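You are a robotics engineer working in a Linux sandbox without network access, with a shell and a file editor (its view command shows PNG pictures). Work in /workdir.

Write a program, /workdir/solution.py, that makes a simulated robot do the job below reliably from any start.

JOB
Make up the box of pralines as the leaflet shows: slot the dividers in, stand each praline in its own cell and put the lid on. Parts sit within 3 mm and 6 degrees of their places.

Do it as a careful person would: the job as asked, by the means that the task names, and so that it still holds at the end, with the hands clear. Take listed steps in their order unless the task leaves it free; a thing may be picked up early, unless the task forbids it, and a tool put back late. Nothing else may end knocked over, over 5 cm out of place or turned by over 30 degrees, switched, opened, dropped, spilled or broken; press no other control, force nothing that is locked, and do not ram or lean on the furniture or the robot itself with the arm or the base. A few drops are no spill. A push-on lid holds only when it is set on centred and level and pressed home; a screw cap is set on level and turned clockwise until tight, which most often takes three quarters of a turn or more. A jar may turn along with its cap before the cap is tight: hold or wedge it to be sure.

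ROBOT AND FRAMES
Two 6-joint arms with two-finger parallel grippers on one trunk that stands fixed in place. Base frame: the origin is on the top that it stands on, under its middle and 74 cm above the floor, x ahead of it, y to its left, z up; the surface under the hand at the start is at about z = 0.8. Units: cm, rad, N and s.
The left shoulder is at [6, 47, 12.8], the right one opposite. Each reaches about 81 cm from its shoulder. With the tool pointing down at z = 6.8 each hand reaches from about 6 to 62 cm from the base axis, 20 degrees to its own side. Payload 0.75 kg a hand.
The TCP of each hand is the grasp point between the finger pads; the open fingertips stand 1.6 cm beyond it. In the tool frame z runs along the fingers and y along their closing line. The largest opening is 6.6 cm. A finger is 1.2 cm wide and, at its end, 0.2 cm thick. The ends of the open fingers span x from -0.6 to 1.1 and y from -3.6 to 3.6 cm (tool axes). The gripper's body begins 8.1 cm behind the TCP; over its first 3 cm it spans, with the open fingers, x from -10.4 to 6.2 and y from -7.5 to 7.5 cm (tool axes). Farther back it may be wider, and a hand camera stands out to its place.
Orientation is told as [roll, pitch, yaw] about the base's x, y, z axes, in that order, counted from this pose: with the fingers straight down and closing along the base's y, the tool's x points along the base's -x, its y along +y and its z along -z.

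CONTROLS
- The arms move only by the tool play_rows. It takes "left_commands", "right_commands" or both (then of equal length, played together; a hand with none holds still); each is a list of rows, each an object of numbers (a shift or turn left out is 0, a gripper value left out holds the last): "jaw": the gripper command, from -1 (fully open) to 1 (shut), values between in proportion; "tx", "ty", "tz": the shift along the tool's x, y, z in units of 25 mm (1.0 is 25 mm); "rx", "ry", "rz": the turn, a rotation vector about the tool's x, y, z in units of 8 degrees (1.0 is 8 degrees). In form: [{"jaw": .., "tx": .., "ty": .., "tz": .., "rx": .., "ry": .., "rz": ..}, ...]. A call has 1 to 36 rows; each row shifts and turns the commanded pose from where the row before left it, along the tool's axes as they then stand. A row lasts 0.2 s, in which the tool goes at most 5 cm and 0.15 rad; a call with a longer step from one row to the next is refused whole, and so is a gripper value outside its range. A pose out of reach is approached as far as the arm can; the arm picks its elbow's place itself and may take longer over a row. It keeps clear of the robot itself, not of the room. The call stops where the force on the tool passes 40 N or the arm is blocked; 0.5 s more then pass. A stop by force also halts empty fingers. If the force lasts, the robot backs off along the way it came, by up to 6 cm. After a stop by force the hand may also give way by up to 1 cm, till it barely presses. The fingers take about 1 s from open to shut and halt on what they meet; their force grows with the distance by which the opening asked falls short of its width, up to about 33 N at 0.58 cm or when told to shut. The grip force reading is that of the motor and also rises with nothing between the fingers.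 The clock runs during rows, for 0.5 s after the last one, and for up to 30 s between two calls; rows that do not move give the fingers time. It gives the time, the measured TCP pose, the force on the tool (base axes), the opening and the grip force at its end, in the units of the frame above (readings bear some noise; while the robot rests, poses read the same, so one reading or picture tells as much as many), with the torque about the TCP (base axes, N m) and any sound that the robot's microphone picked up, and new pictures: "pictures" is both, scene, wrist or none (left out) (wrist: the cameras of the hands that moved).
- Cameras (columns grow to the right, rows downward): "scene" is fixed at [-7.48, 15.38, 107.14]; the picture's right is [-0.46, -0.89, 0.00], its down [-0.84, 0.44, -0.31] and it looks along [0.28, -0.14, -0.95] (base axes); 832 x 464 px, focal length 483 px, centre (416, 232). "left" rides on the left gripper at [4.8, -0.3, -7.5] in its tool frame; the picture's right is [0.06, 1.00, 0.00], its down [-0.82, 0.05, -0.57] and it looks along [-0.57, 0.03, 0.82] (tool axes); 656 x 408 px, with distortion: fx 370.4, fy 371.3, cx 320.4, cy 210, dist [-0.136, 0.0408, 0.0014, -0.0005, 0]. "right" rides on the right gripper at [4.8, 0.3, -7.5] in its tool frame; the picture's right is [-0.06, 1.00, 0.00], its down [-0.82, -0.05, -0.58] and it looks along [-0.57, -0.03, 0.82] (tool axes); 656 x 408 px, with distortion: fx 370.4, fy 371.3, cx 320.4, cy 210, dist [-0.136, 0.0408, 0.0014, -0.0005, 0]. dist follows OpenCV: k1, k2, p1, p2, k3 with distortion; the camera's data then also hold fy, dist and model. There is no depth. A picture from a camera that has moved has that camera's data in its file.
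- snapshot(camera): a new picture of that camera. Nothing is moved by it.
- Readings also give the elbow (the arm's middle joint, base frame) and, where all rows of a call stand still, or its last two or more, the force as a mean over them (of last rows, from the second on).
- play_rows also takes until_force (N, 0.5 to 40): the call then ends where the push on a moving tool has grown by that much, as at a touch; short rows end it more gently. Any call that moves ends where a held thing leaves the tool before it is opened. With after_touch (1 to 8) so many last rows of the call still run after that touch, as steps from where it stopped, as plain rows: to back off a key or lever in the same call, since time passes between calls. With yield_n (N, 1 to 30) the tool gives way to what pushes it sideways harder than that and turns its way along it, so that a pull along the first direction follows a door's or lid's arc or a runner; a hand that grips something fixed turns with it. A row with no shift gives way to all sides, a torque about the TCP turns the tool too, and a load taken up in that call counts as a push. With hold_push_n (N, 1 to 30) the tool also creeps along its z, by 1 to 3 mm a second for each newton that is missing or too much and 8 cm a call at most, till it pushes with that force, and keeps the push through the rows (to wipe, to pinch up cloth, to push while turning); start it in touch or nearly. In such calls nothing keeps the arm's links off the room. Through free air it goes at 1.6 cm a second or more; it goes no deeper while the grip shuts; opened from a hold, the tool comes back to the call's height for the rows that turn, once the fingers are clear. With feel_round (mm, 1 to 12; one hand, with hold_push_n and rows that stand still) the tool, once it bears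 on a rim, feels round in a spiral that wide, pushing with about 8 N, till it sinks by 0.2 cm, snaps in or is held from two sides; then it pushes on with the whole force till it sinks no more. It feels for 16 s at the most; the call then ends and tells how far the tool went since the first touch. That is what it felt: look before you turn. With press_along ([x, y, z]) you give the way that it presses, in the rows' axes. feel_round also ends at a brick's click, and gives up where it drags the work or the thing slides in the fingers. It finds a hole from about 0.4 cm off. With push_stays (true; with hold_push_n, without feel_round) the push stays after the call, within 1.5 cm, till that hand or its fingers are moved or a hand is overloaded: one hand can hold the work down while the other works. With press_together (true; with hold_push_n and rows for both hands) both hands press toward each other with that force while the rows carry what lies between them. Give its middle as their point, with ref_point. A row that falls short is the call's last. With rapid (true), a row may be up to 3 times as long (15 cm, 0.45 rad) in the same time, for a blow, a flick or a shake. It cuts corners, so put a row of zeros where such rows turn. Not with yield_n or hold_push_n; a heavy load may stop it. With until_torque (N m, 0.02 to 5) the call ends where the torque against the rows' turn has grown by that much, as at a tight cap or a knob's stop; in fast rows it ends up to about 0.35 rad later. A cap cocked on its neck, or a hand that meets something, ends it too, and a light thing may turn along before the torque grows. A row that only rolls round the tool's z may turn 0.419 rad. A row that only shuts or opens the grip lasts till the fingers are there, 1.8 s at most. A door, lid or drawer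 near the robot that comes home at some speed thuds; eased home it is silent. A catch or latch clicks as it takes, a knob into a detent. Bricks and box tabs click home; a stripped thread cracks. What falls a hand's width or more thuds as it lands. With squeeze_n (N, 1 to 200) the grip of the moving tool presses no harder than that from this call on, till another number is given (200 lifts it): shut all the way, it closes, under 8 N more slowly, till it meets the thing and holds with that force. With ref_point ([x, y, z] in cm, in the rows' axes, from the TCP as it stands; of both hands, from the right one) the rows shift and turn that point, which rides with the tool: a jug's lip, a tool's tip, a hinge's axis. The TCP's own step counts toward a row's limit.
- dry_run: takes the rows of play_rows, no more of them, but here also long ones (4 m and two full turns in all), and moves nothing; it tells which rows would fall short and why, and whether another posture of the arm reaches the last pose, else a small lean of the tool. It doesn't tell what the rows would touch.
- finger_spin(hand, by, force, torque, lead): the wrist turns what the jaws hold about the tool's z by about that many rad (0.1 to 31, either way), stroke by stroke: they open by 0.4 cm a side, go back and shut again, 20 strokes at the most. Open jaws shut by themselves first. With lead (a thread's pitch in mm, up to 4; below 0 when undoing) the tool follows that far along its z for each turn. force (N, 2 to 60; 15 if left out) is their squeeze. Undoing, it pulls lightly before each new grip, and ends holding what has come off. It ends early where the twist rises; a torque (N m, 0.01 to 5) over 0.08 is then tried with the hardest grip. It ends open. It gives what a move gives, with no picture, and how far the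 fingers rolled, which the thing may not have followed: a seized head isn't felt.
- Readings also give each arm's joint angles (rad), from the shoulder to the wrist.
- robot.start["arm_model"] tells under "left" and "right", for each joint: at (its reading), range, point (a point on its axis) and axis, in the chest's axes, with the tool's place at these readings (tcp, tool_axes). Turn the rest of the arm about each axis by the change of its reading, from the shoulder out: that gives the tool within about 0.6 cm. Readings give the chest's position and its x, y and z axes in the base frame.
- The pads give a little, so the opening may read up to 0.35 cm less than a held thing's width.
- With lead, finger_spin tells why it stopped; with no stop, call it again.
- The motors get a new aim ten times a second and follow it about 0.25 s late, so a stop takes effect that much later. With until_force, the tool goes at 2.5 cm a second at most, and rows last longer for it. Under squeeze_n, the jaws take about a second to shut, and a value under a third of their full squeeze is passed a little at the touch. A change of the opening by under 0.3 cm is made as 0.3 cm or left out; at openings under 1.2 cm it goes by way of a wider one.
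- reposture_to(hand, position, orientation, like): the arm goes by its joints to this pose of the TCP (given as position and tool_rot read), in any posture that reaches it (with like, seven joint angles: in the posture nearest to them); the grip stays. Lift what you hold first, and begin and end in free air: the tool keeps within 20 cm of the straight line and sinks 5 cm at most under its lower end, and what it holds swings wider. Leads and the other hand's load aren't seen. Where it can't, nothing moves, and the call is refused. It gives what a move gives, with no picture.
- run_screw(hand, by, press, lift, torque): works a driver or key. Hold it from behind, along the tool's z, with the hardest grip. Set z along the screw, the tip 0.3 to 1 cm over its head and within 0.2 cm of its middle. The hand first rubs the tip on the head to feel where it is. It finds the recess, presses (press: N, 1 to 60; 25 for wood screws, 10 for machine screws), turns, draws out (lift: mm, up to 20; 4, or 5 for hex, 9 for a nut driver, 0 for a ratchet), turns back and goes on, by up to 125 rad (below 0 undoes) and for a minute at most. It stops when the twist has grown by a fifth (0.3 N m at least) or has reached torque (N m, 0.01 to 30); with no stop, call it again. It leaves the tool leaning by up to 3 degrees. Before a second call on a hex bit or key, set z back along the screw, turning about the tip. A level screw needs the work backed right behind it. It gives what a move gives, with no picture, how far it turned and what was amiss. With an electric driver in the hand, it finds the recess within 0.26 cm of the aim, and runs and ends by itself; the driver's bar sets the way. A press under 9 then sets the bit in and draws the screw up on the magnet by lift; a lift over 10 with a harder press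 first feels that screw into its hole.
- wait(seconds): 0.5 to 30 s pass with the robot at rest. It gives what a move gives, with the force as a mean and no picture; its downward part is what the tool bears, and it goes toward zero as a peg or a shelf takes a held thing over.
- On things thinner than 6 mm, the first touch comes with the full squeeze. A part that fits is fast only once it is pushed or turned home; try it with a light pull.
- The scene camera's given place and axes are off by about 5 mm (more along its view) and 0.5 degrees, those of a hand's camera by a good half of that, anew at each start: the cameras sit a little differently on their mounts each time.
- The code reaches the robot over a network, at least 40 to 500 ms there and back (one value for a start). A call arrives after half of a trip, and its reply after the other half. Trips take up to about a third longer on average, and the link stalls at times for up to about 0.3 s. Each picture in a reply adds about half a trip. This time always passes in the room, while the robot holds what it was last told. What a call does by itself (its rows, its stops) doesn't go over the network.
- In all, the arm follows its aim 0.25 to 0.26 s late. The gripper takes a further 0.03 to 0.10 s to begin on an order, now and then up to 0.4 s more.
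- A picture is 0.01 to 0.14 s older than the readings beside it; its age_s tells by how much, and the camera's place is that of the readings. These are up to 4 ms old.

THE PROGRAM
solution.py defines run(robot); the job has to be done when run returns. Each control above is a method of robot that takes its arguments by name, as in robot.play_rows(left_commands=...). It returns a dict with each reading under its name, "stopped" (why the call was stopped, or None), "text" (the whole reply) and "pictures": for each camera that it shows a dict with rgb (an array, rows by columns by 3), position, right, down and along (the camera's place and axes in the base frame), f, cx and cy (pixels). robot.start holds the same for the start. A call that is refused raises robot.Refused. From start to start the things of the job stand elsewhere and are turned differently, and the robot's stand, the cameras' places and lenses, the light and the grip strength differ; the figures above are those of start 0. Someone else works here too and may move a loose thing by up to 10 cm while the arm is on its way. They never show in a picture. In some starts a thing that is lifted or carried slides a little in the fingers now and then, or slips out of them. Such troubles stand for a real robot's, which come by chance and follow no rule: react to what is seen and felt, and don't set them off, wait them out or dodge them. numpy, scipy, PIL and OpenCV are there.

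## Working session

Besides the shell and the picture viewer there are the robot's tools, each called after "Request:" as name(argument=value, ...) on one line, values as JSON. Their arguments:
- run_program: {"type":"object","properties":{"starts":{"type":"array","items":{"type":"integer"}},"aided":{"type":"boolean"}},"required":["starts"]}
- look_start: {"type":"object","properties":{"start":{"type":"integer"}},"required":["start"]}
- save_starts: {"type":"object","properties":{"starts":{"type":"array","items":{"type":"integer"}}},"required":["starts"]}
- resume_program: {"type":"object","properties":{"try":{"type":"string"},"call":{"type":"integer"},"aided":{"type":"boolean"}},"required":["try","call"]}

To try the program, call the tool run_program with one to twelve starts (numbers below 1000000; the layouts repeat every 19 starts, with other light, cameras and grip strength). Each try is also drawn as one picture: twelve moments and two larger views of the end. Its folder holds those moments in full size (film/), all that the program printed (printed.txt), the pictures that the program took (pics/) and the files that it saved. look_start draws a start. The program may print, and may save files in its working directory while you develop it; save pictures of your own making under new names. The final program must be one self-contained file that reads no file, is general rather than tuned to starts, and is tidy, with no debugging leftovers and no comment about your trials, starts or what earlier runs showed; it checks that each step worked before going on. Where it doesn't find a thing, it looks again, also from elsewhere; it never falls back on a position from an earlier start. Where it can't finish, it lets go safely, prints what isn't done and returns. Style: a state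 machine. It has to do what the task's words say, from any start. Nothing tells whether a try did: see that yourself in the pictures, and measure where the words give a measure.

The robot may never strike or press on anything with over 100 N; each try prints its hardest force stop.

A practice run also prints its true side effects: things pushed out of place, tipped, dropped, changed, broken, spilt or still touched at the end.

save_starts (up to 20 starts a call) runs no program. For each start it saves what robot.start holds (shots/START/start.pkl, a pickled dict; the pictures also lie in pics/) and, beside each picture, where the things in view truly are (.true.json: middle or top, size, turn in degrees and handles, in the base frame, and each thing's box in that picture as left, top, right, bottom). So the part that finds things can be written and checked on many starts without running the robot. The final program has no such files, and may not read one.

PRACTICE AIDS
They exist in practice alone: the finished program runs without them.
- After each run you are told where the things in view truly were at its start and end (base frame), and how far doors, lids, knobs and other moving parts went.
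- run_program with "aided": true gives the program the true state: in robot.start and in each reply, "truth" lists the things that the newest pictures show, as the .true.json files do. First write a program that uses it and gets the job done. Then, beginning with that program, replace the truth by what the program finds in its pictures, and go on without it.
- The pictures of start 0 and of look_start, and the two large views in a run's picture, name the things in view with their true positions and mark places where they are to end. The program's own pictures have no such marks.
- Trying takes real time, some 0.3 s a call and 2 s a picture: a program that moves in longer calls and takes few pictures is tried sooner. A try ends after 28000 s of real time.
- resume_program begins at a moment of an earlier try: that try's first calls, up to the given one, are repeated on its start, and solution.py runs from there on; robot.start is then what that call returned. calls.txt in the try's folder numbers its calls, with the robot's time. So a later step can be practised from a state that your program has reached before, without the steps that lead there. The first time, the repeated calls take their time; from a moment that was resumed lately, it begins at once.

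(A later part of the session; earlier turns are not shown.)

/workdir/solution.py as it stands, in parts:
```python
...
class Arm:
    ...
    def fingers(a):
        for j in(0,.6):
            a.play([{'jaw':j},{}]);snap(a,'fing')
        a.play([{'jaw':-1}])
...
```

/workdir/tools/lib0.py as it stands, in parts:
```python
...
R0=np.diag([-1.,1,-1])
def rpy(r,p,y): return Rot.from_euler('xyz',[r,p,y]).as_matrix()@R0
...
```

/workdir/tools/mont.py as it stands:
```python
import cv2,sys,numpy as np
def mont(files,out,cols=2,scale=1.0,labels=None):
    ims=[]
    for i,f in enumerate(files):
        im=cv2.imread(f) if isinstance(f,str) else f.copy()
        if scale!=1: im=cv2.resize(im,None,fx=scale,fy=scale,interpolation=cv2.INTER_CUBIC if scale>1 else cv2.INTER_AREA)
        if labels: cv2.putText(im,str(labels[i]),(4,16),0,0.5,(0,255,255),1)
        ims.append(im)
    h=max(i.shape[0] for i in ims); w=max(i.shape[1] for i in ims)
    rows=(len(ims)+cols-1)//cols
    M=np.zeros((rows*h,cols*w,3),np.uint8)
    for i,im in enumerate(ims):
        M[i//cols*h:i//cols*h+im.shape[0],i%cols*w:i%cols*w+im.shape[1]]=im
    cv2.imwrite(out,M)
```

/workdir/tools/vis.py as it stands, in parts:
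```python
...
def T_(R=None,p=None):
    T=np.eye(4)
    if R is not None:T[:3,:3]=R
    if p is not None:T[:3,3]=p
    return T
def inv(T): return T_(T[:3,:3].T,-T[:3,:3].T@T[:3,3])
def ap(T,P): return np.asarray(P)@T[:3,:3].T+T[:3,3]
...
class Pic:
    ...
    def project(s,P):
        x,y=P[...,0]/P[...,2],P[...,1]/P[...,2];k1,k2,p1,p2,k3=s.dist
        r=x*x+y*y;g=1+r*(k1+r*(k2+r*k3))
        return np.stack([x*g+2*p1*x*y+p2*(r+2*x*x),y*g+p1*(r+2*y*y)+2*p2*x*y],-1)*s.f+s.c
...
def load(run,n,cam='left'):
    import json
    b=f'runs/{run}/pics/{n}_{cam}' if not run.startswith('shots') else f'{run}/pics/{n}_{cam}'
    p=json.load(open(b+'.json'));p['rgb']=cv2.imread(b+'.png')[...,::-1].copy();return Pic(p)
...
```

```bash
cd /workdir; cat > t8.py <<'E'
import sys,pickle,glob,time; sys.path.insert(0,'tools')
from vis import *; from kin import *
from scipy.optimize import least_squares
np.set_printoptions(suppress=True,linewidth=220,precision=2)
D=pickle.load(open('v/boxpose.pkl','rb'))
for n,(st,bx,L) in D.items():
  for c in('left','right'):
    K=Kin(st,c);V=[l for l in L if l['cam']==c and l['good']>.8]
    def res(x):
        o=[]
        for l in V:
            q=l['q'][J];p0,R0,Jm=K.fk(q);p,R,_=K.fk(q+x[:6])
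            Tp=T_(R,p)@inv(T_(R0,p0))@l['Tt']
            Tm=T_(None,np.r_[x[6:8],0])@l['Tm']
            o.append(np.r_[(Tm[:3,3]-Tp[:3,3])*10,np.degrees(Rot.from_matrix(Tm[:3,:3]@Tp[:3,:3].T).as_rotvec())*4])
        return np.r_[np.concatenate(o),x[:6]/.05,x[6:8]/.05]
    s=least_squares(res,np.zeros(8));r=s.fun[:-8].reshape(-1,6)/[1,1,1,4,4,4]
    print(n,c[0],len(V),np.degrees(s.x[:6]),s.x[6:],'rms mm/deg',np.sqrt((r**2).mean(0)),'mean',r.mean(0))
E
python3 t8.py
```

```text
20 l 5 [-1.65 -2.    2.55  6.08 -2.33 -0.85] [ 0.01 -0.02] rms mm/deg [0.72 0.75 0.48 0.13 0.25 0.11] mean [-0.06  0.15 -0.14 -0.06 -0.01  0.01]
20 r 4 [-1.7   0.32 -0.26  0.58  3.4  -0.12] [-0.01  0.01] rms mm/deg [1.16 0.38 0.23 0.15 0.13 0.03] mean [ 0.11 -0.08  0.03  0.    0.04  0.01]
21 l 5 [-2.41 -0.98  1.02  5.22  0.38 -0.17] [-0.   -0.01] rms mm/deg [0.69 0.84 0.38 0.15 0.12 0.12] mean [ 0.02  0.11 -0.06 -0.04  0.03 -0.02]
21 r 5 [-1.39 -0.1   0.36  2.7   1.05 -1.09] [-0.    0.02] rms mm/deg [1.23 0.26 0.78 0.08 0.36 0.11] mean [ 0.01 -0.13 -0.01  0.05  0.01 -0.01]
24 l 8 [-0.67  0.27 -0.36  0.38  1.83 -0.73] [-0.01  0.01] rms mm/deg [0.41 0.37 0.45 0.1  0.12 0.11] mean [ 0.07 -0.06  0.02 -0.    0.03 -0.01]
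24 r 4 [ 1.57  0.53 -0.44 -3.45 -0.74 -1.41] [0. 0.] rms mm/deg [0.48 0.45 0.45 0.1  0.3  0.08] mean [-0.02 -0.03 -0.    0.02 -0.   -0.  ]
26 l 7 [ 0.47  1.08 -1.08 -2.91  1.99 -0.33] [-0.  0.] rms mm/deg [0.76 0.67 0.66 0.17 0.17 0.05] mean [ 0.02 -0.02 -0.08 -0.01 -0.   -0.  ]
26 r 5 [ 0.34 -0.82  1.91  0.94 -2.56 -1.56] [0.01 0.02] rms mm/deg [0.78 0.31 0.85 0.1  0.27 0.12] mean [-0.08 -0.18 -0.04  0.05 -0.02 -0.02]
27 l 7 [ 1.58  1.06 -0.67 -4.68  0.6   0.64] [0.01 0.01] rms mm/deg [0.63 0.49 0.52 0.11 0.08 0.09] mean [-0.03 -0.07 -0.04  0.01 -0.04  0.02]
27 r 5 [-0.87 -0.07  0.59  1.68  0.02  0.8 ] [0.   0.01] rms mm/deg [0.99 0.32 1.11 0.14 0.47 0.1 ] mean [-0.04 -0.07  0.    0.03 -0.02 -0.03]
28 l 8 [ 0.88 -0.74  1.57 -0.42 -2.89  3.91] [ 0.02 -0.  ] rms mm/deg [0.73 0.81 0.42 0.18 0.14 0.06] mean [-0.12  0.02 -0.08  0.01 -0.05  0.03]
28 r 4 [ 2.23  0.4   0.18 -4.24 -2.8   3.1 ] [ 0.01 -0.01] rms mm/deg [0.62 0.56 0.43 0.12 0.15 0.06] mean [-0.07  0.06 -0.01  0.01 -0.02 -0.02]
31 l 8 [ 0.12 -0.33  0.51  0.45 -0.89  1.08] [ 0.01 -0.01] rms mm/deg [0.36 0.78 0.32 0.07 0.06 0.1 ] mean [-0.03  0.04 -0.08 -0.03  0.01 -0.  ]
31 r 5 [ 0.62  0.3   0.45 -1.61 -0.9   0.22] [0.01 0.  ] rms mm/deg [0.43 0.16 0.81 0.06 0.29 0.07] mean [-0.06 -0.02 -0.01  0.01 -0.03 -0.02]
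35 l 8 [-0.21 -0.59  1.03  1.27 -1.44  0.65] [ 0.01 -0.  ] rms mm/deg [0.44 0.53 0.44 0.15 0.11 0.1 ] mean [-0.03  0.02 -0.05 -0.02 -0.01  0.01]
35 r 5 [-0.16 -0.62  1.9   1.59 -2.43  2.45] [0.01 0.02] rms mm/deg [0.74 0.38 0.5  0.11 0.14 0.11] mean [-0.08 -0.13 -0.04  0.03 -0.03 -0.01]
```

```bash
cd /workdir
cat > t9.py <<'E'
import sys,pickle,glob,time; sys.path.insert(0,'tools')
from vis import *; from kin import *; from lib0 import *
np.set_printoptions(suppress=True,linewidth=220,precision=3)
for f in sorted(glob.glob('runs/005_*/log.pkl'))[:8]:
  st,rk,log=pickle.load(open(f,'rb'))
  for c in('left','right'):
    K=Kin(st,c);E=[];D=[]
    for l in log:
        if l['cam']!=c or l['tag']=='fing':continue
        q=np.array(l['read'][c+'_joint angles'])[J];p,R,_=K.fk(q)
        E.append(np.r_[p-l['read'][c+'_position'],1e3*Rot.from_matrix(R@rpy(*l['read'][c+'_tool_rot']).T).as_rotvec()])
        D.append((K.ik(np.array(l['read'][c+'_position']),rpy(*l['read'][c+'_tool_rot']),q)-K.ik(l['cp'],l['cR'],q))*1e3)
    print(c[0],np.mean(E,0),np.std(E,0),'lag',np.min(D,0).round(0),np.max(D,0).round(0))
print(st['arm_model']['left']);print(st['chest position'],st['chest axes']);print([k for k in st])
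print({k:v for k,v in log[3]['pic'].items() if k!='rgb'})
E
python3 t9.py
```

```text
l [ 0.025  0.021  0.001  0.277 -0.121 -0.142] [0.018 0.016 0.022 0.841 0.789 0.828] lag [-13. -22.  -6. -12. -15. -15.] [ 9. 25. 23.  9.  6.  7.]
r [-0.002  0.021  0.015  0.266 -0.072  0.294] [0.028 0.031 0.031 1.248 0.857 1.07 ] lag [ -0. -12. -11. -21.  -9.   0.] [16. 16. 19.  9. 13. 22.]
l [ 0.024 -0.007  0.011  0.051 -0.058 -0.085] [0.024 0.016 0.023 0.856 1.068 0.786] lag [-10. -11.  -7.  -6. -15. -10.] [10. 21. 17. 14.  6. 10.]
r [ 0.027 -0.009  0.008  0.035  0.185  0.003] [0.028 0.035 0.035 1.12  1.011 0.869] lag [-10. -12. -23.  -9.  -7. -12.] [ 6. 27. 11. 14. 16.  4.]
l [-0.024  0.005  0.002  0.073  0.36  -0.288] [0.033 0.023 0.029 0.73  1.113 0.991] lag [-15. -17. -20.  -8. -15. -14.] [ 7. 24. 22. 11. 18. 11.]
r [-0.004  0.001 -0.02  -0.342  0.046 -0.622] [0.03  0.02  0.015 1.152 1.288 0.809] lag [-13. -19. -14. -13.  -6. -17.] [ 6. 17. 26. 10. 14. 12.]
l [-0.002  0.007  0.    -0.246  0.018  0.197] [0.022 0.019 0.024 0.65  1.02  0.913] lag [ -5.  -9.  -9. -17. -11.  -7.] [10. 18. 20.  7.  6. 13.]
r [ 0.002  0.013 -0.021  0.439  0.17  -0.368] [0.028 0.014 0.03  0.782 1.058 0.785] lag [ -9. -14. -13. -11.  -6.  -9.] [ 6. 22. 16. 13. 21.  8.]
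l [-0.005 -0.001  0.002 -0.067  0.08   0.549] [0.03  0.021 0.026 0.938 1.272 1.189] lag [ -6. -11. -10.  -8. -10.  -7.] [11. 27. 16.  9.  7. 13.]
r [-0.014 -0.008 -0.005  0.022  0.173 -0.128] [0.041 0.029 0.032 1.167 1.489 1.129] lag [-12. -18. -14. -11. -14. -10.] [ 6. 14. 24. 12. 10. 13.]
l [-0.013 -0.006 -0.005  0.184 -0.226  0.271] [0.02  0.014 0.019 0.761 0.938 0.797] lag [-13. -14.  -4.  -5. -14. -14.] [ 4. 23. 19. 13.  5.  4.]
r [-0.006 -0.014 -0.002 -0.36  -0.05  -0.148] [0.03  0.025 0.033 0.854 1.039 0.905] lag [-13. -13. -12.  -9. -10. -11.] [ 4. 18. 19. 16.  8.  4.]
l [ 0.005  0.002  0.01   0.08   0.268 -0.056] [0.025 0.023 0.028 0.906 1.01  1.256] lag [-22. -11.  -7.  -5. -12. -24.] [ 2. 20. 18. 16.  7.  6.]
r [ 0.001  0.008  0.005  0.179 -0.091  0.178] [0.036 0.02  0.032 0.959 0.876 0.923] lag [-11. -11. -26.  -7. -14. -14.] [ 3. 28. 15. 14. 14.  7.]
l [-0.008  0.     0.007 -0.054 -0.029 -0.152] [0.024 0.024 0.026 0.802 1.09  0.864] lag [-14. -10.  -6. -10. -14. -15.] [ 5. 16. 16. 10.  7. 11.]
r [-0.018  0.028  0.006  0.003  0.375 -0.005] [0.034 0.016 0.043 1.021 0.921 1.116] lag [ -9. -11. -14. -11. -10. -12.] [ 3. 21. 19. 12. 13.  5.]
{'at': [0.73164, 0.20996, 0.0, 1.33448, 0.00035, 1.61426, 0.72693], 'range': [[-3.05433, 3.05433], [-1.81514, 1.22173], [0.0, 0.0], [0.03491, 3.10669], [-3.05433, 3.05433], [-1.8326, 2.19911], [-3.05433, 3.05433]], 'point': [[6.0, 47.0, -4.8], [6.0, 47.0, 0.0], [6.0, 47.0, 0.0], [14.99, 38.93, 28.1], [29.86, 25.57, 28.63], [37.3, 18.89, 28.89], [37.16, 19.01, 18.42]], 'axis': [[0.0, 0.0, -1.0], [0.6681, 0.7441, 0.0], [0.0, 0.0, 0.0], [0.6681, 0.7441, 0.0], [-0.7438, 0.6679, -0.0263], [0.6681, 0.7441, -0.0004], [0.013, -0.0112, 0.9999]], 'slides': [False, False, False, False, False, False, False], 'tcp': [37.05, 19.12, 8.92],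 'tool_axes': [[-0.9999, 0.0039, 0.0122], [0.004, 0.9999, 0.0111], [-0.0122, 0.0112, -0.9999]]}
[0.0, 0.01, 12.81] [[1.0, 0.0, 0.0], [0.0, 1.0, 0.0], [0.0, 0.0, 1.0]]
['stopped', 'text', 'clock', 'left_position', 'left_tool_rot', 'left_wrist_force', 'left_torque', 'left_opening', 'left_grip_force', 'left_joint angles', 'left_elbow', 'right_position', 'right_tool_rot', 'right_wrist_force', 'right_torque', 'right_opening', 'right_grip_force', 'right_joint angles', 'right_elbow', 'chest position', 'chest axes', 'truth', 'pictures', 'arm_model']
{'position': array([30.26, 35.78, 34.1 ]), 'right': array([-0.061,  0.998,  0.006]), 'down': array([0.917, 0.053, 0.396]), 'along': array([ 0.395,  0.03 , -0.918]), 'f': 370.4, 'cx': 320.4, 'cy': 210.0, 'fy': 371.3, 'dist': array([-0.136,  0.041,  0.001, -0.001,  0.   ]), 'model': 'radial', 'age_s': 0.037}
```

```bash
cd /workdir; cat > t10.py <<'E'
import sys,pickle; sys.path.insert(0,'tools')
from vis import *; from mont import *
st,rk,log=pickle.load(open('runs/005_start20/log.pkl','rb'));he=pickle.load(open('v/he.pkl','rb'))
ims=[]
OUT=np.array([(-.38,0,1.55),(-.38,.03,1.2),(-1.9,.456,-3),(-2.9,.74,-5.8),(-2.9,3.5,-5.8),(1.3,3.5,-5.8),(1.75,2.4,-3.5),(1.654,2.181,-3),(.807,.343,1.2),(.7,.2,1.6)])
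for i in (0,1,2,5):
    l=log[i];c=l['cam'];pic=Pic(l['pic']);w=l['read'][c+'_opening'];im=(255*(pic.rgb[...,::-1]/255.)**.5).astype(np.uint8).copy()
    for sd in(1,-1):
        P=np.concatenate([np.linspace(a,b,10) for a,b in zip(OUT,np.roll(OUT,-1,0))]);P=(P+[0,w/2,0])*[1,sd,1]
        Pc=ap(inv(he['20'+c]),P);Pc[:,:2]=np.clip(Pc[:,:2]/Pc[:,2:],-1.3,1.3)*Pc[:,2:]
        cv2.polylines(im,[pic.project(Pc).round().astype(np.int32)],True,(0,255,0),1)
    ims.append(im[::-1,::-1])
mont(ims,'v/a.png',cols=2)
E
python3 t10.py
```

```text
(no output)
```

View /workdir/v/a.png

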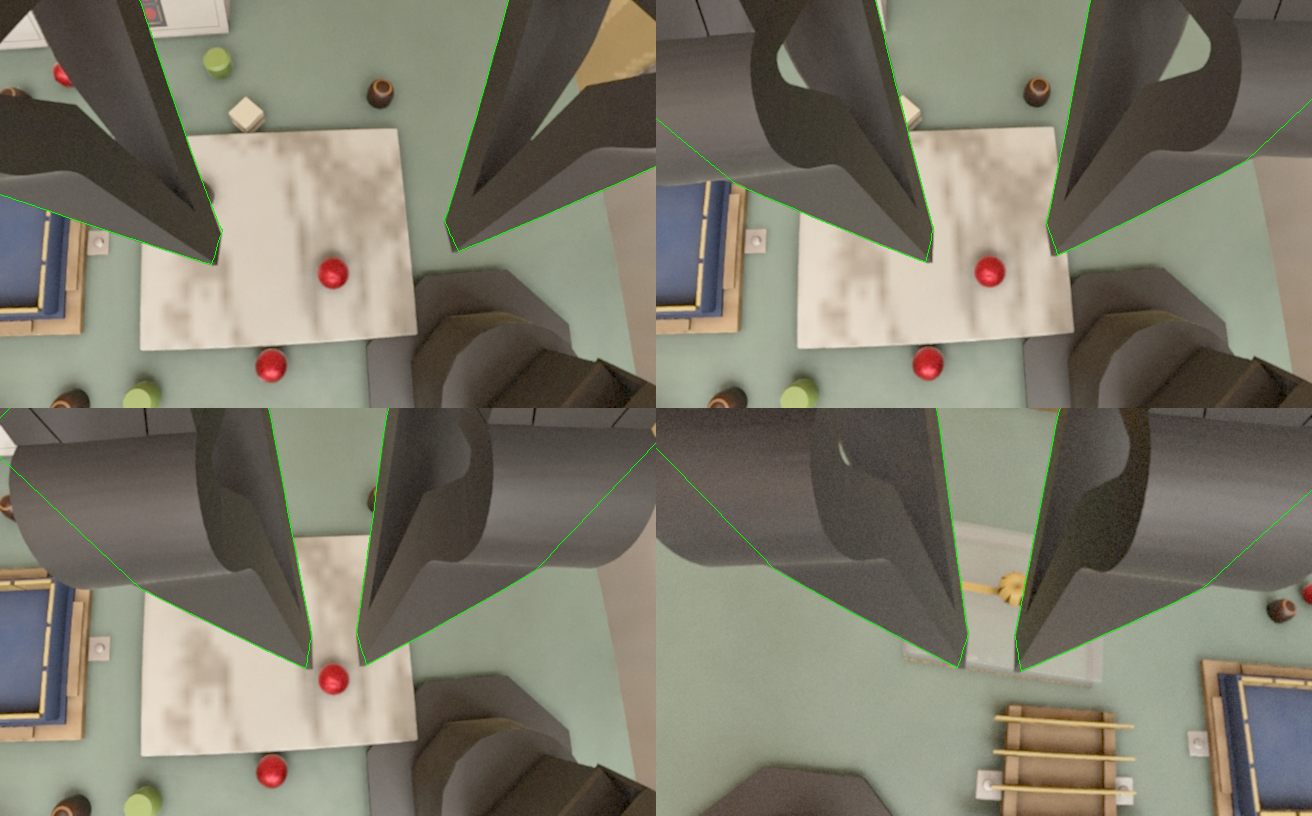

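```bash
mkdir -p /workdir/src; cd /workdir; cat > src/10_geometry.py <<'E'
"""Make up a box of pralines: slot the dividers in, fill the cells and put the lid on.

Lengths are in cm and angles in rad. A pose is a 4 x 4 matrix in the base frame.
"""
from dataclasses import dataclass
from itertools import product

import cv2
import numpy as np
from scipy.ndimage import map_coordinates
from scipy.optimize import least_squares
from scipy.spatial.transform import Rotation


class Setback(Exception):
    """A step did not work; the state machine decides whether to try it again."""


# ---------------------------------------------------------------- geometry

UP = np.array([0.0, 0.0, 1.0])
POINTING_DOWN = np.diag([-1.0, 1.0, -1.0, 1.0])


def shift(x=0.0, y=0.0, z=0.0):
    pose = np.eye(4)
    pose[:3, 3] = x, y, z
    return pose


def turn(x=0.0, y=0.0, z=0.0):
    """The pose that turns by a rotation vector."""
    pose = np.eye(4)
    pose[:3, :3] = cv2.Rodrigues(np.array([x, y, z], float))[0]
    return pose


def to_pose(vector):
    return shift(*vector[:3]) @ turn(*vector[3:])


def to_vector(pose):
    return np.r_[pose[:3, 3], Rotation.from_matrix(pose[:3, :3]).as_rotvec()]


def invert(pose):
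    inverse = np.eye(4)
    inverse[:3, :3] = pose[:3, :3].T
    inverse[:3, 3] = -pose[:3, 3] @ pose[:3, :3]
    return inverse


def apply(pose, points):
    return np.asarray(points, float) @ pose[:3, :3].T + pose[:3, 3]


def difference(goal, pose):
    """The shift and turn, in base axes, that lead from pose to goal."""
    return np.r_[goal[:3, 3] - pose[:3, 3], Rotation.from_matrix(goal[:3, :3] @ pose[:3, :3].T).as_rotvec()]


def nudge(pose, change):
    """The pose shifted, and turned about its own origin, in base axes."""
    moved = turn(*change[3:]) @ pose
    moved[:3, 3] = pose[:3, 3] + change[:3]
    return moved


def on_table(x, y, yaw):
    return shift(x, y) @ turn(z=yaw)


def tool_at(place, yaw=0.0, lean=0.0):
    """A tool pose that points down; a lean swings its fingers the way that its camera looks."""
    return shift(*place) @ turn(z=yaw) @ turn(y=-lean) @ POINTING_DOWN


def bearing(vector):
    return np.arctan2(vector[1], vector[0])


def wrap(angle, period=2 * np.pi):
    return (angle + period / 2) % period - period / 2


def unit(vectors):
    return vectors / (np.linalg.norm(vectors, axis=-1, keepdims=True) + 1e-12)


def distance(a, b):
    """The distance between two places as seen from above."""
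    return float(np.hypot(a[0] - b[0], a[1] - b[1]))
E
cat > src/20_picture.py <<'E'
# ---------------------------------------------------------------- pictures

FINGER_OUTLINE = np.array([(-0.38, 0, 1.55), (-0.38, 0.03, 1.2), (-2.9, 0.74, -5.8), (-2.9, 6.5, -5.8),
                           (1.75, 6.5, -3.6), (1.75, 2.4, -3.5), (0.85, 0.35, 1.3), (0.8, 0, 1.6)])
FINGER_EDGES = np.array([[(-1.899, 0.456, -3.0), (-0.380, 0.030, 1.2)],
                         [(0.807, 0.343, 1.2), (1.485, 1.813, -2.16)],
                         [(-0.28, -0.004, 1.533), (0.28, -0.006, 1.558)]])


def sample(channel, pixels):
    where = [pixels[..., 1].ravel(), pixels[..., 0].ravel()]
    return map_coordinates(channel, where, order=1, mode="nearest").reshape(pixels.shape[:-1])


class Picture:
    """A picture with its lens and, for a hand camera, the state of its arm."""

    def __init__(self, data, arm=None):
        self.rgb = cv2.GaussianBlur(data["rgb"].astype(np.float32), (0, 0), 0.7)
        self.size = np.array(self.rgb.shape[1::-1])
        self.focal = np.array([data["f"], data.get("fy", data["f"])])
        self.centre = np.array([data["cx"], data["cy"]]) - 0.5
        self.distortion = np.array(data.get("dist", np.zeros(5)), float)
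        self.given_pose = shift(*data["position"])
        self.given_pose[:3, :3] = Rotation.from_matrix(np.c_[data["right"], data["down"], data["along"]]).as_matrix()
        self.arm = arm
        self.joints = arm.joints.copy() if arm else None
        self.opening = arm.opening if arm else None

    @property
    def pose(self):
        """Where the camera stood, by the newest calibration."""
        if self.arm is None:
            return self.given_pose
        return self.arm.chain.pose(self.joints + self.arm.joint_errors) @ self.arm.mount

    def project(self, points):
        """Pixels of points given in the camera's frame."""
        x, y = np.moveaxis(np.clip(points[..., :2] / np.maximum(points[..., 2:], 0.1), -1.4, 1.4), -1, 0)
        k1, k2, p1, p2, k3 = self.distortion
        r = x * x + y * y
        gain = 1 + r * (k1 + r * (k2 + r * k3))
        bent = [x * gain + 2 * p1 * x * y + p2 * (r + 2 * x * x), y * gain + p1 * (r + 2 * y * y) + 2 * p2 * x * y]
        return np.stack(bent, -1) * self.focal + self.centre

    def rays(self, pixels):
        """Rays through pixels, in the camera's frame."""
        pixels = np.asarray(pixels, float)
        rays = np.concatenate([(pixels - self.centre) / self.focal, np.ones(pixels.shape[:-1] + (1,))], -1)
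        for _ in range(6):
            rays[..., :2] += (pixels - self.project(rays)) / self.focal
        return rays

    def pixels(self, places):
        return self.project(apply(invert(self.pose), places))

    def places(self, pixels, height):
        """Where the rays through pixels meet a level plane."""
        pose = self.pose
        rays = self.rays(pixels) @ pose[:3, :3].T
        return pose[:3, 3] + rays * ((height - pose[2, 3]) / np.minimum(rays[..., 2:], -0.05))

    def edge_normals(self, points, directions):
        pixels = self.project(points)
        along = unit(self.project(points + 0.01 * directions) - pixels)
        return pixels, np.c_[-along[:, 1], along[:, 0]]

    def clear_view(self):
        """A mask that is 1 wherever neither the fingers nor the picture's border are near."""
        mask = np.zeros(self.rgb.shape[:2], np.uint8)
        mask[2:-2, 2:-2] = 1
        if self.arm:
            outline = np.linspace(FINGER_OUTLINE, np.roll(FINGER_OUTLINE, -1, 0), 10, axis=1).reshape(-1, 3)
            for side in (1, -1):
                finger = (outline + [0, self.opening / 2, 0]) * [1, side, 1]
                cv2.fillPoly(mask, [self.project(apply(invert(self.arm.mount), finger)).round().astype(np.int32)], 0)
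        return cv2.erode(mask, np.ones((7, 7), np.uint8)).astype(np.float32)


def seek_edges(channel, pixels, normals, reach):
    """Find the nearest strong rise of a channel along each normal; give its pixel and a weight."""
    steps = np.arange(-reach - 1, reach + 1.01, 0.5)
    profile = sample(channel, pixels[:, None] + steps[None, :, None] * normals[:, None])
    rise, steps = profile[:, 2:] - profile[:, :-2], steps[1:-1]
    peaks = np.zeros(rise.shape, bool)
    peaks[:, 1:-1] = (rise[:, 1:-1] >= rise[:, 2:]) & (rise[:, 1:-1] > rise[:, :-2])
    merit = peaks * np.sqrt(np.maximum(rise, 0)) * np.exp(-0.5 * (steps / reach) ** 2)
    best, rows = np.clip(merit.argmax(1), 1, len(steps) - 2), np.arange(len(pixels))
    before, peak, after = (rise[rows, best + k] for k in (-1, 0, 1))
    offset = steps[best] + 0.5 * np.clip(0.5 * (before - after) / np.minimum(before - 2 * peak + after, -1e-6), -1, 1)
    weights = np.where((merit.max(1) > 0) & (peak > 3), np.minimum(peak / 12, 1), 0)
    return pixels + offset[:, None] * normals, weights


@dataclass
class Fit:
    """A thing's pose in the camera's frame, and how well its edges agree with the picture."""
    pose: np.ndarray
    information: np.ndarray
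    agreeing: int
    share: float


def fit_edges(picture, channel, edges_at, pose, leeway, reaches):
    """Move a pose, within its leeway (cm, rad), until the edges lie on those of the picture.

    edges_at(pose) gives points on the edges and directions that have the brighter side on their right.
    """
    start, prior = pose, np.diag(np.repeat(leeway, 3) ** -2.0)
    for count, reach in enumerate(np.repeat(reaches, 2)):
        if count % 4 == 0:
            points, directions = edges_at(pose)
            if len(points) < 6:
                return Fit(start, prior, 0, 0.0)
        pixels, normals = picture.edge_normals(apply(pose, points), directions @ pose[:3, :3].T)
        found, strength = seek_edges(channel, pixels, normals, reach)
        for _ in range(3):
            seen = apply(pose, points)
            pixels = picture.project(seen)
            slope = np.stack([((picture.project(seen + 1e-4 * e) - pixels) * normals).sum(1) / 1e-4 for e in np.eye(3)], 1)
            jacobian = np.c_[slope, np.cross(seen, slope)]
            misses = ((found - pixels) * normals).sum(1)
            weights = strength / (1 + (misses / (0.2 * reach)) ** 2)
            information = jacobian.T @ (jacobian * weights[:, None]) + prior
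            pull = jacobian.T @ (weights * misses) - prior @ to_vector(pose @ invert(start))
            pose = to_pose(np.linalg.solve(information, pull)) @ pose
    agree = (strength > 0) & (np.abs(misses) < 1)
    return Fit(pose, information, int(agree.sum()), float(agree.mean()))


def fit_mount(pictures, mount):
    """Find where the camera truly sits on the hand from the outlines of the fingers."""
    points = np.concatenate([np.linspace(*edge, count) for edge, count in zip(FINGER_EDGES, (24, 18, 6))])
    directions = np.repeat(FINGER_EDGES[:, 1] - FINGER_EDGES[:, 0], (24, 18, 6), 0)
    directions = np.r_[directions, directions * [-1, 1, -1]] * FINGER_SENSE
    outlines = [np.concatenate([(points + [0, p.opening / 2, 0]) * [1, side, 1] for side in (1, -1)]) for p in pictures]
    greys = [p.rgb.mean(2) for p in pictures]
    shifts = np.array(list(product(np.arange(-0.9, 0.91, 0.1), repeat=3)))
    contrast = np.zeros(len(shifts))
    for picture, outline, grey in list(zip(pictures, outlines, greys))[:2]:
        soft = np.log(cv2.GaussianBlur(grey, (0, 0), 2) + 10)
        normals = picture.edge_normals(apply(invert(mount), outline), directions @ mount[:3, :3])[1]
        pixels = picture.project(apply(invert(mount), outline - shifts[:, None]))
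        contrast += (sample(soft, pixels + 3 * normals) - sample(soft, pixels - 3 * normals)).mean(1)
    change = np.r_[shifts[contrast.argmax()], 0, 0, 0]
    for reach in (10, 6, 4, 3, 2):
        view, targets = invert(nudge(mount, change)), []
        for picture, outline, grey in zip(pictures, outlines, greys):
            pixels, normals = picture.edge_normals(apply(view, outline), directions @ view[:3, :3].T)
            found, weights = seek_edges(grey, pixels, normals, reach)
            targets.append((found, normals * (weights * ((pixels > 3) & (pixels < picture.size - 4)).all(1))[:, None]))

        def misses(change):
            view = invert(nudge(mount, change))
            rows = [((found - picture.project(apply(view, outline))) * normals).sum(1)
                    for picture, outline, (found, normals) in zip(pictures, outlines, targets)]
            return np.concatenate(rows + [change / np.repeat([0.6, 0.005], 3)])

        change = least_squares(misses, change, loss="cauchy", f_scale=0.2 * reach, x_scale="jac",
                               jac=lambda c: numeric_jacobian(misses, c), max_nfev=8).x
    return nudge(mount, change)


def numeric_jacobian(function, values, step=1e-4):
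    base = function(values)
    return np.stack([(function(values + step * e) - base) / step for e in np.eye(len(values))], 1)


FINGER_SENSE = 1
E
cat > src/30_shapes.py <<'E'
# ---------------------------------------------------------------- box, rack and dividers

PITCH = 4.0
FLOOR, RIM = 1.2, 2.98
DIVIDER_HEIGHT = 1.8
RACK_FLOOR = 0.8


@dataclass(eq=False)
class Divider:
    """A divider: the pose of the middle of its lower edge in the rack and in the box, y along it."""
    long: bool
    in_rack: np.ndarray
    in_box: np.ndarray

    @property
    def half_length(self):
        return 8.2 if self.long else 6.2


DIVIDERS = [Divider(True, shift(-5.6, 0, RACK_FLOOR), shift(2, 0, FLOOR)),
            Divider(True, shift(-2.8, 0, RACK_FLOOR), shift(-2, 0, FLOOR))]
DIVIDERS += [Divider(False, shift(2.8 * k, 0, RACK_FLOOR), shift(0, PITCH * (k - 1), FLOOR) @ turn(z=np.pi / 2))
             for k in range(3)]


class Shape:
    """A thing built of convex prisms, each with a tone from 0 (dark) to 1 (bright); nan is unknown."""

    def __init__(self):
        self.planes, self.tones, self.edges = [], [], []

    def plate(self, pose, outline, thickness, tone, top=None, tracked=True):
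        """Add a plate with an outline in the y and z of a pose, between two values of its x."""
        near, far = (apply(pose, [(x, y, z) for y, z in outline]) for x in thickness)
        following = np.roll(near, -1, 0)
        faces = np.array([near[:3], far[:3], *zip(near, following, far)])
        normals = unit(np.cross(faces[:, 1] - faces[:, 0], faces[:, 2] - faces[:, 0]))
        normals *= np.sign((normals * (faces[:, 0] - (near + far).mean(0) / 2)).sum(1))[:, None]
        planes, tones = np.tile([0, 0, 1, 1e6], (8, 1)), np.full(8, float(tone))
        planes[:len(faces)] = np.c_[normals, (normals * faces[:, 0]).sum(1)]
        if top is not None:
            tones[planes[:, 2] > 0.9] = top
        self.planes.append(planes)
        self.tones.append(tones)
        if tracked:
            self.edges += [*zip(near, following), *zip(far, np.roll(far, -1, 0)), *zip(near, far)]

    def block(self, pose, xs, ys, zs, tone, **options):
        self.plate(pose, [(ys[0], zs[0]), (ys[1], zs[0]), (ys[1], zs[1]), (ys[0], zs[1])], xs, tone, **options)

    def comb(self, pose, teeth, half_length, height, thickness, tone, **options):
        """Add a row of plates parted by slots with flared mouths."""
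        slot = np.array([(0.157, 0), (0.157, height - 0.41), (0.27, height)])
        end = np.array([(half_length, 0), (half_length, height)])
        for k in range(teeth):
            left = slot + [(k - teeth / 2) * PITCH, 0] if k else end * [-1, 1]
            right = slot * [-1, 1] + [(k + 1 - teeth / 2) * PITCH, 0] if k < teeth - 1 else end
            self.plate(pose, np.r_[left[::-1], right], thickness, tone, **options)

    def divider(self, divider, pose):
        faces, length = (-0.105, 0.105), divider.half_length
        if divider.long:
            self.comb(pose, 4, length, DIVIDER_HEIGHT, faces, 0.75, top=1.0)
            self.block(pose, faces, (-5, 5), (0, DIVIDER_HEIGHT / 2), 0.75, tracked=False)
        else:
            self.block(pose, faces, (-length, length), (0, DIVIDER_HEIGHT), 0.75, top=1.0)

    def trace(self, origin, rays):
        """The depth and the tone of what each ray meets first."""
        planes = np.array(self.planes, np.float32)
        rates = (rays.astype(np.float32) @ planes[..., :3].reshape(-1, 3).T).reshape(len(rays), len(planes), 8)
        rates[np.abs(rates) < 1e-9] = 1e-9
        depths = (planes[..., 3] - planes[..., :3] @ origin.astype(np.float32)) / rates
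        entries = np.where(rates < 0, depths, -1e9)
        entry = entries.max(2)
        entry[(entry > np.where(rates > 0, depths, 1e9).min(2)) | (entry < 0)] = np.inf
        rows, first = np.arange(len(rays)), entry.argmin(1)
        tones = np.array(self.tones)[first, entries[rows, first].argmax(1)]
        return entry[rows, first], np.where(np.isfinite(entry[rows, first]), tones, self.backdrop)

    backdrop = np.nan

    def visible_edges(self, picture, pose, clear, spacing=0.35):
        """Points on the edges that show with a clear step in tone, the brighter side on their right."""
        points, directions = [], []
        for a, b in self.edges:
            count = max(1, int(np.linalg.norm(b - a) / spacing))
            points.append(a + (b - a) * (np.arange(count)[:, None] + 0.5) / count)
            directions.append(np.tile(b - a, (count, 1)))
        points, directions = np.concatenate(points), unit(np.concatenate(directions))
        seen, camera = apply(pose, points), invert(pose)
        pixels, normals = picture.edge_normals(seen, directions @ pose[:3, :3].T)
        keep = np.flatnonzero((seen[:, 2] > 1) & (sample(clear, pixels) > 0.5))

        def beside(offset):
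            return self.trace(camera[:3, 3], picture.rays(pixels[keep] + offset * normals[keep]) @ camera[:3, :3].T)

        (left_depth, left), (right_depth, right) = beside(-0.15), beside(0.15)
        shows = (np.abs(np.minimum(left_depth, right_depth) - seen[keep, 2]) < 0.12) & (np.abs(right - left) > 0.27)
        keep, left, right = keep[shows], left[shows], right[shows]
        wide = (np.abs(beside(-1.8)[1] - left) < 0.27) & (np.abs(beside(1.8)[1] - right) < 0.27)
        return points[keep[wide]], directions[keep[wide]] * np.sign(right - left)[wide, None]

    def channel(self, picture):
        return picture.rgb[..., 0]

    def fit(self, picture, pose, leeway=(3.0, 0.15), reaches=(8, 6, 4, 3, 2, 2)):
        clear = picture.clear_view()
        return fit_edges(picture, self.channel(picture), lambda at: self.visible_edges(picture, at, clear),
                         pose, leeway, reaches)

    def search(self, picture, pose, span):
        """The pose within span of the given one at which the edges best match the picture."""
        clear = picture.clear_view()
        points, directions = self.visible_edges(picture, pose, np.ones_like(clear), 0.6)
        if len(points) < 10:
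            return pose
        soft = cv2.GaussianBlur(self.channel(picture), (0, 0), 1.3)
        slopes = np.dstack([cv2.Sobel(soft, cv2.CV_32F, 1, 0), cv2.Sobel(soft, cv2.CV_32F, 0, 1)])
        slopes *= (clear / (np.linalg.norm(slopes, axis=2) + 25))[..., None]
        normals = picture.edge_normals(apply(pose, points), directions @ pose[:3, :3].T)[1]
        steps = np.arange(-span, span + 0.01, 2.5 * pose[2, 3] / picture.focal[0])
        slides = np.array(list(product(steps, repeat=2))) @ pose[:3, :2].T
        trials = []
        for rise, yaw in product(np.linspace(-0.45, 0.45, 5) * span, np.linspace(-0.016, 0.016, 3) * span):
            trial = pose @ shift(z=rise) @ turn(z=yaw)
            pixels = picture.project((apply(trial, points) + slides[:, None]).astype(np.float32))
            pixels = np.clip(pixels.round().astype(int), 0, picture.size - 1)
            match = (slopes[pixels[..., 1], pixels[..., 0]] * normals).sum((1, 2))
            trials.append((match.max(), shift(*slides[match.argmax()]) @ trial))
        return max(trials, key=lambda trial: trial[0])[1]


class BoxShape(Shape):
    """The blue box with its slotted gold lining, its long side along y."""

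    def __init__(self, dividers=(), filled=()):
        super().__init__()
        height = RIM - FLOOR
        for quarter in range(4):
            pose = turn(z=quarter * np.pi / 2) @ shift(z=FLOOR)
            inner, half, teeth = (7.96, 5.96, 3) if quarter % 2 else (5.96, 7.96, 4)
            self.comb(pose, teeth, half, height, (inner, inner + 0.32), 1.0)
            self.block(pose, (inner + 0.32, inner + 0.55), (-half - 0.55, half + 0.55), (0, height - 0.1), 0.0, tracked=False)
            self.block(pose, (inner + 1.14, inner + 2.3), (-0.7 * half, 0.7 * half), (-0.4, -0.05), np.nan, tracked=False)
        self.block(np.eye(4), (-7.05, 7.05), (-9.04, 9.04), (0.8, FLOOR), 0.0)
        self.block(np.eye(4), (-8.6, 8.6), (-10.6, 10.6), (0, 0.8), 0.7, tracked=False)
        for divider in dividers:
            self.divider(divider, divider.in_box)
        for x, y in filled:
            self.block(shift(x, y, FLOOR), (-1.45, 1.45), (-1.45, 1.45), (0, 2.3), np.nan, tracked=False)


class RackShape(Shape):
    """The wooden rack with the dividers that stand in it."""
    backdrop = 0.3

    def __init__(self, dividers):
        super().__init__()
        for divider in dividers:
            self.divider(divider, divider.in_rack)
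        self.block(np.eye(4), (-6.9, 6.9), (-4.5, 4.5), (0, RACK_FLOOR), 0.15, tracked=False)
        for side in (-1, 1):
            self.block(shift(y=4 * side), (-6.9, 6.9), (-0.5, 0.5), (RACK_FLOOR, 1.5), 0.3, tracked=False)

    def channel(self, picture):
        return picture.rgb[..., 1] - 0.6 * picture.rgb[..., 2]
E
cat > src/40_arm.py <<'E'
# ---------------------------------------------------------------- arms

MOVING_JOINTS = [0, 1, 3, 4, 5, 6]
JOINT_LAG = np.array([[-4, -8, -12, -5, -6, -5], [4, 21, 8, 5, 6, 5]]) / 1000  # moving up, moving down
WIDEST = 6.6


class Chain:
    """The kinematics of one arm."""

    def __init__(self, model, chest):
        self.home = np.array(model["at"])[MOVING_JOINTS]
        self.limits = np.array(model["range"])[MOVING_JOINTS]
        self.points = np.array(model["point"])[MOVING_JOINTS] + chest
        self.axes = unit(np.array(model["axis"])[MOVING_JOINTS])
        self.tool = shift(*(chest + model["tcp"]))
        self.tool[:3, :3] = Rotation.from_matrix(np.array(model["tool_axes"]).T).as_matrix()
        self.shoulder = self.points[1]
        self.wrist = apply(invert(self.tool), self.points[4])
        self.span = np.linalg.norm(self.points[2] - self.shoulder) + np.linalg.norm(self.points[4] - self.points[2])

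    def links(self, joints):
        """How each link has moved from where it was at the start."""
        links = [np.eye(4)]
        for point, axis, angle in zip(self.points, self.axes, joints - self.home):
            link = turn(*(axis * angle))
            link[:3, 3] = point - link[:3, :3] @ point
            links.append(links[-1] @ link)
        return np.array(links[1:])

    def pose(self, joints):
        return self.links(joints)[-1] @ self.tool

    def jacobian(self, joints):
        links = self.links(joints)
        axes = np.einsum("nij,nj->ni", links[:, :3, :3], self.axes)
        points = np.einsum("nij,nj->ni", links[:, :3, :3], self.points) + links[:, :3, 3]
        return np.r_[np.cross(axes, (links[-1] @ self.tool)[:3, 3] - points).T, axes.T]

    def solve(self, pose, joints):
        """The joint angles next to the given ones that put the tool at pose."""
        for _ in range(25):
            jacobian, error = self.jacobian(joints), difference(pose, self.pose(joints))
            step = np.linalg.solve(jacobian.T @ jacobian + 1e-5 * np.eye(6), jacobian.T @ error)
            joints = joints + step * 0.4 / max(0.4, np.abs(step).max())
            if np.abs(step).max() < 1e-4:
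                break
        return joints

    def slack(self, pose):
        """How far the arm is from being stretched out with the tool at pose."""
        return self.span - np.linalg.norm(apply(pose, self.wrist) - self.shoulder)


class Arm:
    """One arm, moved by true poses: its joint errors and the lag from friction are made up for."""

    def __init__(self, robot, name):
        self.robot, self.name = robot, name
        self.side = 1 if name == "left" else -1
        self.chain = Chain(robot.start["arm_model"][name], np.array(robot.start["chest position"]))
        self.joint_errors = np.zeros(6)
        self.lag = JOINT_LAG.copy()
        self.command = None
        self.read(robot.start)
        self.mount = to_pose(MOUNTS[name])

    def read(self, reply):
        self.reading = shift(*reply[f"{self.name}_position"])
        self.reading[:3, :3] = Rotation.from_euler("xyz", reply[f"{self.name}_tool_rot"]).as_matrix()
        self.reading = self.reading @ POINTING_DOWN
        self.joints = self.chain.solve(self.reading, np.array(reply[f"{self.name}_joint angles"])[MOVING_JOINTS])
        self.opening = reply[f"{self.name}_opening"]
        self.grip_force = reply[f"{self.name}_grip_force"]
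        self.reply = reply  #D

    @property
    def pose(self):
        return self.chain.pose(self.joints + self.joint_errors)

    def play(self, rows, **options):
        for first in range(0, len(rows), 36):
            reply = self.robot.play_rows(**{f"{self.name}_commands": rows[first:first + 36]}, **options)
            self.read(reply)
            if reply["stopped"]:
                self.command = None
                raise Setback(f"the {self.name} arm was stopped: {reply['stopped']}")

    def anchor(self):
        """Make the commanded pose known by commanding the present one outright."""
        angles = Rotation.from_matrix((self.reading @ POINTING_DOWN)[:3, :3]).as_euler("xyz")
        like = np.insert(self.joints, 2, 0.0)
        self.command = self.joints
        self.read(self.robot.reposture_to(hand=self.name, position=self.reading[:3, 3].tolist(),
                                          orientation=angles.tolist(), like=like.tolist()))

    def follow(self, path, learn=True, rest=1):
        """Go through joint angles, aiming past each by the lag that friction causes."""
        if self.command is None:
            self.anchor()
        rows, last, ways = [], self.joints, np.zeros(6, int)
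        for joints in path:
            moving = np.abs(joints - last) > 0.001
            ways = np.where(moving, np.sign(joints - last), ways)
            last = np.where(moving, joints, last)
            command = np.where(moving, joints - np.where(ways > 0, *self.lag), self.command)
            step = to_vector(invert(self.chain.pose(self.command)) @ self.chain.pose(command))
            rows.append(dict(zip(("tx", "ty", "tz", "rx", "ry", "rz"), (step / np.repeat([2.5, np.radians(8)], 3)).tolist())))
            self.command = command
        self.play(rows + [{}] * rest)
        if learn:
            used = np.array([ways > 0, ways < 0])
            self.lag += 0.5 * used * (self.joints - self.command - self.lag)
            self.lag = np.clip(self.lag, JOINT_LAG - 0.015, JOINT_LAG + 0.015)

    def move(self, *goals, speed=2.5, **options):
        """Go along straight lines through poses, at speed cm a row, easing into the last."""
        path, pose, joints = [], self.pose, self.joints + self.joint_errors
        for goal in goals:
            change = difference(goal, pose)
            count = int(np.ceil(max(np.linalg.norm(change[:3]) / speed, np.linalg.norm(change[3:]) / 0.1, 1)))
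            shares = np.arange(1, count + 1) / count
            if goal is goals[-1]:
                shares = np.r_[shares[:-1], 1 - 0.4 / count, 1 - 0.12 / count, 1]
            for share in shares:
                joints = self.chain.solve(self.within_reach(nudge(pose, share * change)), joints)
                path.append(joints - self.joint_errors)
            pose = goal
        self.follow(path, **options)

    def within_reach(self, pose, spare=0.4):
        """The pose, drawn level towards the shoulder as far as needed."""
        inward = unit((self.chain.shoulder - apply(pose, self.chain.wrist)) * [1, 1, 0])
        for _ in range(5):
            pose = shift(*(inward * max(0.0, spare - self.chain.slack(pose)))) @ pose
        return pose

    def open_to(self, width):
        self.play([{"jaw": float(np.clip(1 - 2 * width / WIDEST, -1, 1))}])

    def squeeze(self, force):
        self.play([{"jaw": 1.0}], squeeze_n=force)

    def look(self):
        return Picture(self.robot.snapshot(camera=self.name)["pictures"][self.name], self)


MOUNTS = {"left": np.array([4.625, -0.19, -7.629, -0.49, -0.462, 1.46]),
          "right": np.array([4.688, 0.236, -7.522, -0.469, -0.499, 1.574])}
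E
cat > src/50_calibration.py <<'E'
# ---------------------------------------------------------------- calibration

class Calibration:
    """Joint errors of the arms and places of the fixed things, from sightings by the hand cameras."""

    def __init__(self, arms):
        self.arms = arms
        self.places = {}
        self.sightings = []

    def pose_of(self, name):
        return on_table(*self.places[name])

    def add(self, name, picture, fit):
        jacobian = picture.arm.chain.jacobian(picture.joints + picture.arm.joint_errors)
        to_camera = picture.pose[:3, :3].T
        lever = picture.pose[:3, 3] - picture.arm.chain.pose(picture.joints + picture.arm.joint_errors)[:3, 3]
        play = np.r_[to_camera @ (jacobian[:3] + np.cross(jacobian[3:].T, lever).T), to_camera @ jacobian[3:]] * 0.0015
        spread = np.linalg.inv(fit.information) + play @ play.T + np.diag(np.repeat([0.03, 0.001], 3) ** 2)
        self.sightings.append((name, picture.arm, picture.joints, fit.pose, np.linalg.inv(np.linalg.cholesky(spread))))
        self.solve()

    def solve(self):
        names = list(self.places)
        reaches = [arm.chain.jacobian(arm.chain.home)[:3] for arm in self.arms]

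        def unpack(values):
            return dict(zip(self.arms, values[:12].reshape(2, 6))), dict(zip(names, values[12:].reshape(-1, 3)))

        def misses(values):
            errors, places = unpack(values)
            rows = [values[:12] / 0.045, (values[12:] - start[12:]) / 100]
            rows += [reach @ errors[arm] / 0.7 for arm, reach in zip(self.arms, reaches)]
            for name, arm, joints, seen, weight in self.sightings:
                camera = arm.chain.pose(joints + errors[arm]) @ arm.mount
                rows.append(weight @ to_vector(seen @ invert(on_table(*places[name])) @ camera))
            return np.concatenate(rows)

        start = np.concatenate([arm.joint_errors for arm in self.arms] + [self.places[name] for name in names])
        result = least_squares(misses, start, jac=lambda v: numeric_jacobian(misses, v), x_scale="jac",
                               loss="soft_l1", f_scale=2.5, max_nfev=20, ftol=1e-4)
        errors, self.places = unpack(result.x)
        self.residual = result.fun[18 + 3 * len(names):].reshape(-1, 6)  #D
        for arm in self.arms:
            arm.joint_errors = errors[arm]
E
cat > build.py <<'E'
import sys,glob,re
final='final' in sys.argv
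extra=[a for a in sys.argv[1:] if a.endswith('.py')]
parts=sorted(glob.glob('/workdir/src/[0-9]*.py'))
if extra: parts=[p for p in parts if not p.endswith('_job.py')]+extra
if final: parts=[p for p in parts if 'debug' not in p]
txt='\n\n\n'.join(open(p).read().strip('\n') for p in parts)+'\n'
if final: txt=''.join(l for l in txt.splitlines(True) if not l.rstrip().endswith('#D'))
open('/workdir/lib_only.py' if 'lib' in sys.argv else '/workdir/solution.py','w').write(txt)
E
cat > tools/dev.py <<'E'
import sys,glob,pickle,time,os
sys.path.insert(0,'/workdir/tools')
for _p in sorted(glob.glob('/workdir/src/[0-9]*.py')):
    exec(compile(open(_p).read(),_p,'exec'))
from mont import mont
np.set_printoptions(suppress=True,linewidth=220,precision=2)
class FakeRobot:
    def __init__(s,st): s.start=st
def survey(n):
    st,rk,log=pickle.load(open(f'/workdir/runs/005_start{n}/log.pkl','rb'));rb=FakeRobot(st)
    arms={c:Arm(rb,c) for c in('left','right')};pics=[]
    for l in log:
        a=arms.get(l['cam'])
        if a:a.read(l['read'])
        p=Picture(l['pic'],a);p.tag=l['tag'];p.truth=l['truth'];pics.append(p)
    return st,rk,arms,pics
def bgr(pic,g=.7): return np.ascontiguousarray((255*(np.clip(pic.rgb[...,::-1],0,255)/255.)**g).astype(np.uint8))
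def dots(im,uv,col=(0,255,0),s=1,r=1):
    for u in uv: cv2.circle(im,tuple(np.round(((u+.5)*s-.5)*8).astype(int)),int(r*8),col,-1,cv2.LINE_AA,3)
    return im
def overlay(pic,shape,pose,s=1):
    im=cv2.resize(bgr(pic),None,fx=s,fy=s,interpolation=cv2.INTER_CUBIC)
    P,D=shape.visible_edges(pic,pose,pic.clear_view(),.2)
    return dots(im,pic.project(apply(pose,P)),s=s,r=.8)[::-1,::-1].copy()
E
cat > t11.py <<'E'
exec(open('tools/dev.py').read())
he=pickle.load(open('v/he.pkl','rb'))
for sense in (1,-1):
  FINGER_SENSE=sense
  for n in (20,21):
    st,rk,arms,pics=survey(n)
    for c,a in arms.items():
        P=[p for p in pics if p.arm is a][:3];t=time.time()
        m=fit_mount([P[0],P[2]],a.mount);print(sense,n,c,difference(m,he[f'{n}{c}'])*np.repeat([10,57.3],3),round(time.time()-t,2))
E
python3 t11.py
```

```text
1 20 left [-8.84 -3.71 -2.61  1.06 -0.16  2.59] 0.26
1 20 right [-12.75  -8.44  -0.19  -0.18   0.11   1.99] 0.23
1 21 left [-9.94  8.92  8.13 -0.11 -0.17  0.01] 0.21
1 21 right [12.88  5.49  9.96  0.05  0.11 -0.11] 0.23
-1 20 left [-0.02  0.    0.11 -0.01 -0.02  0.  ] 0.21
-1 20 right [-0.12  0.02  0.29  0.02 -0.01 -0.  ] 0.21
-1 21 left [-0.02  0.04  0.02  0.02  0.01  0.02] 0.21
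-1 21 right [-0.04 -0.01  0.1   0.02  0.   -0.01] 0.21
```

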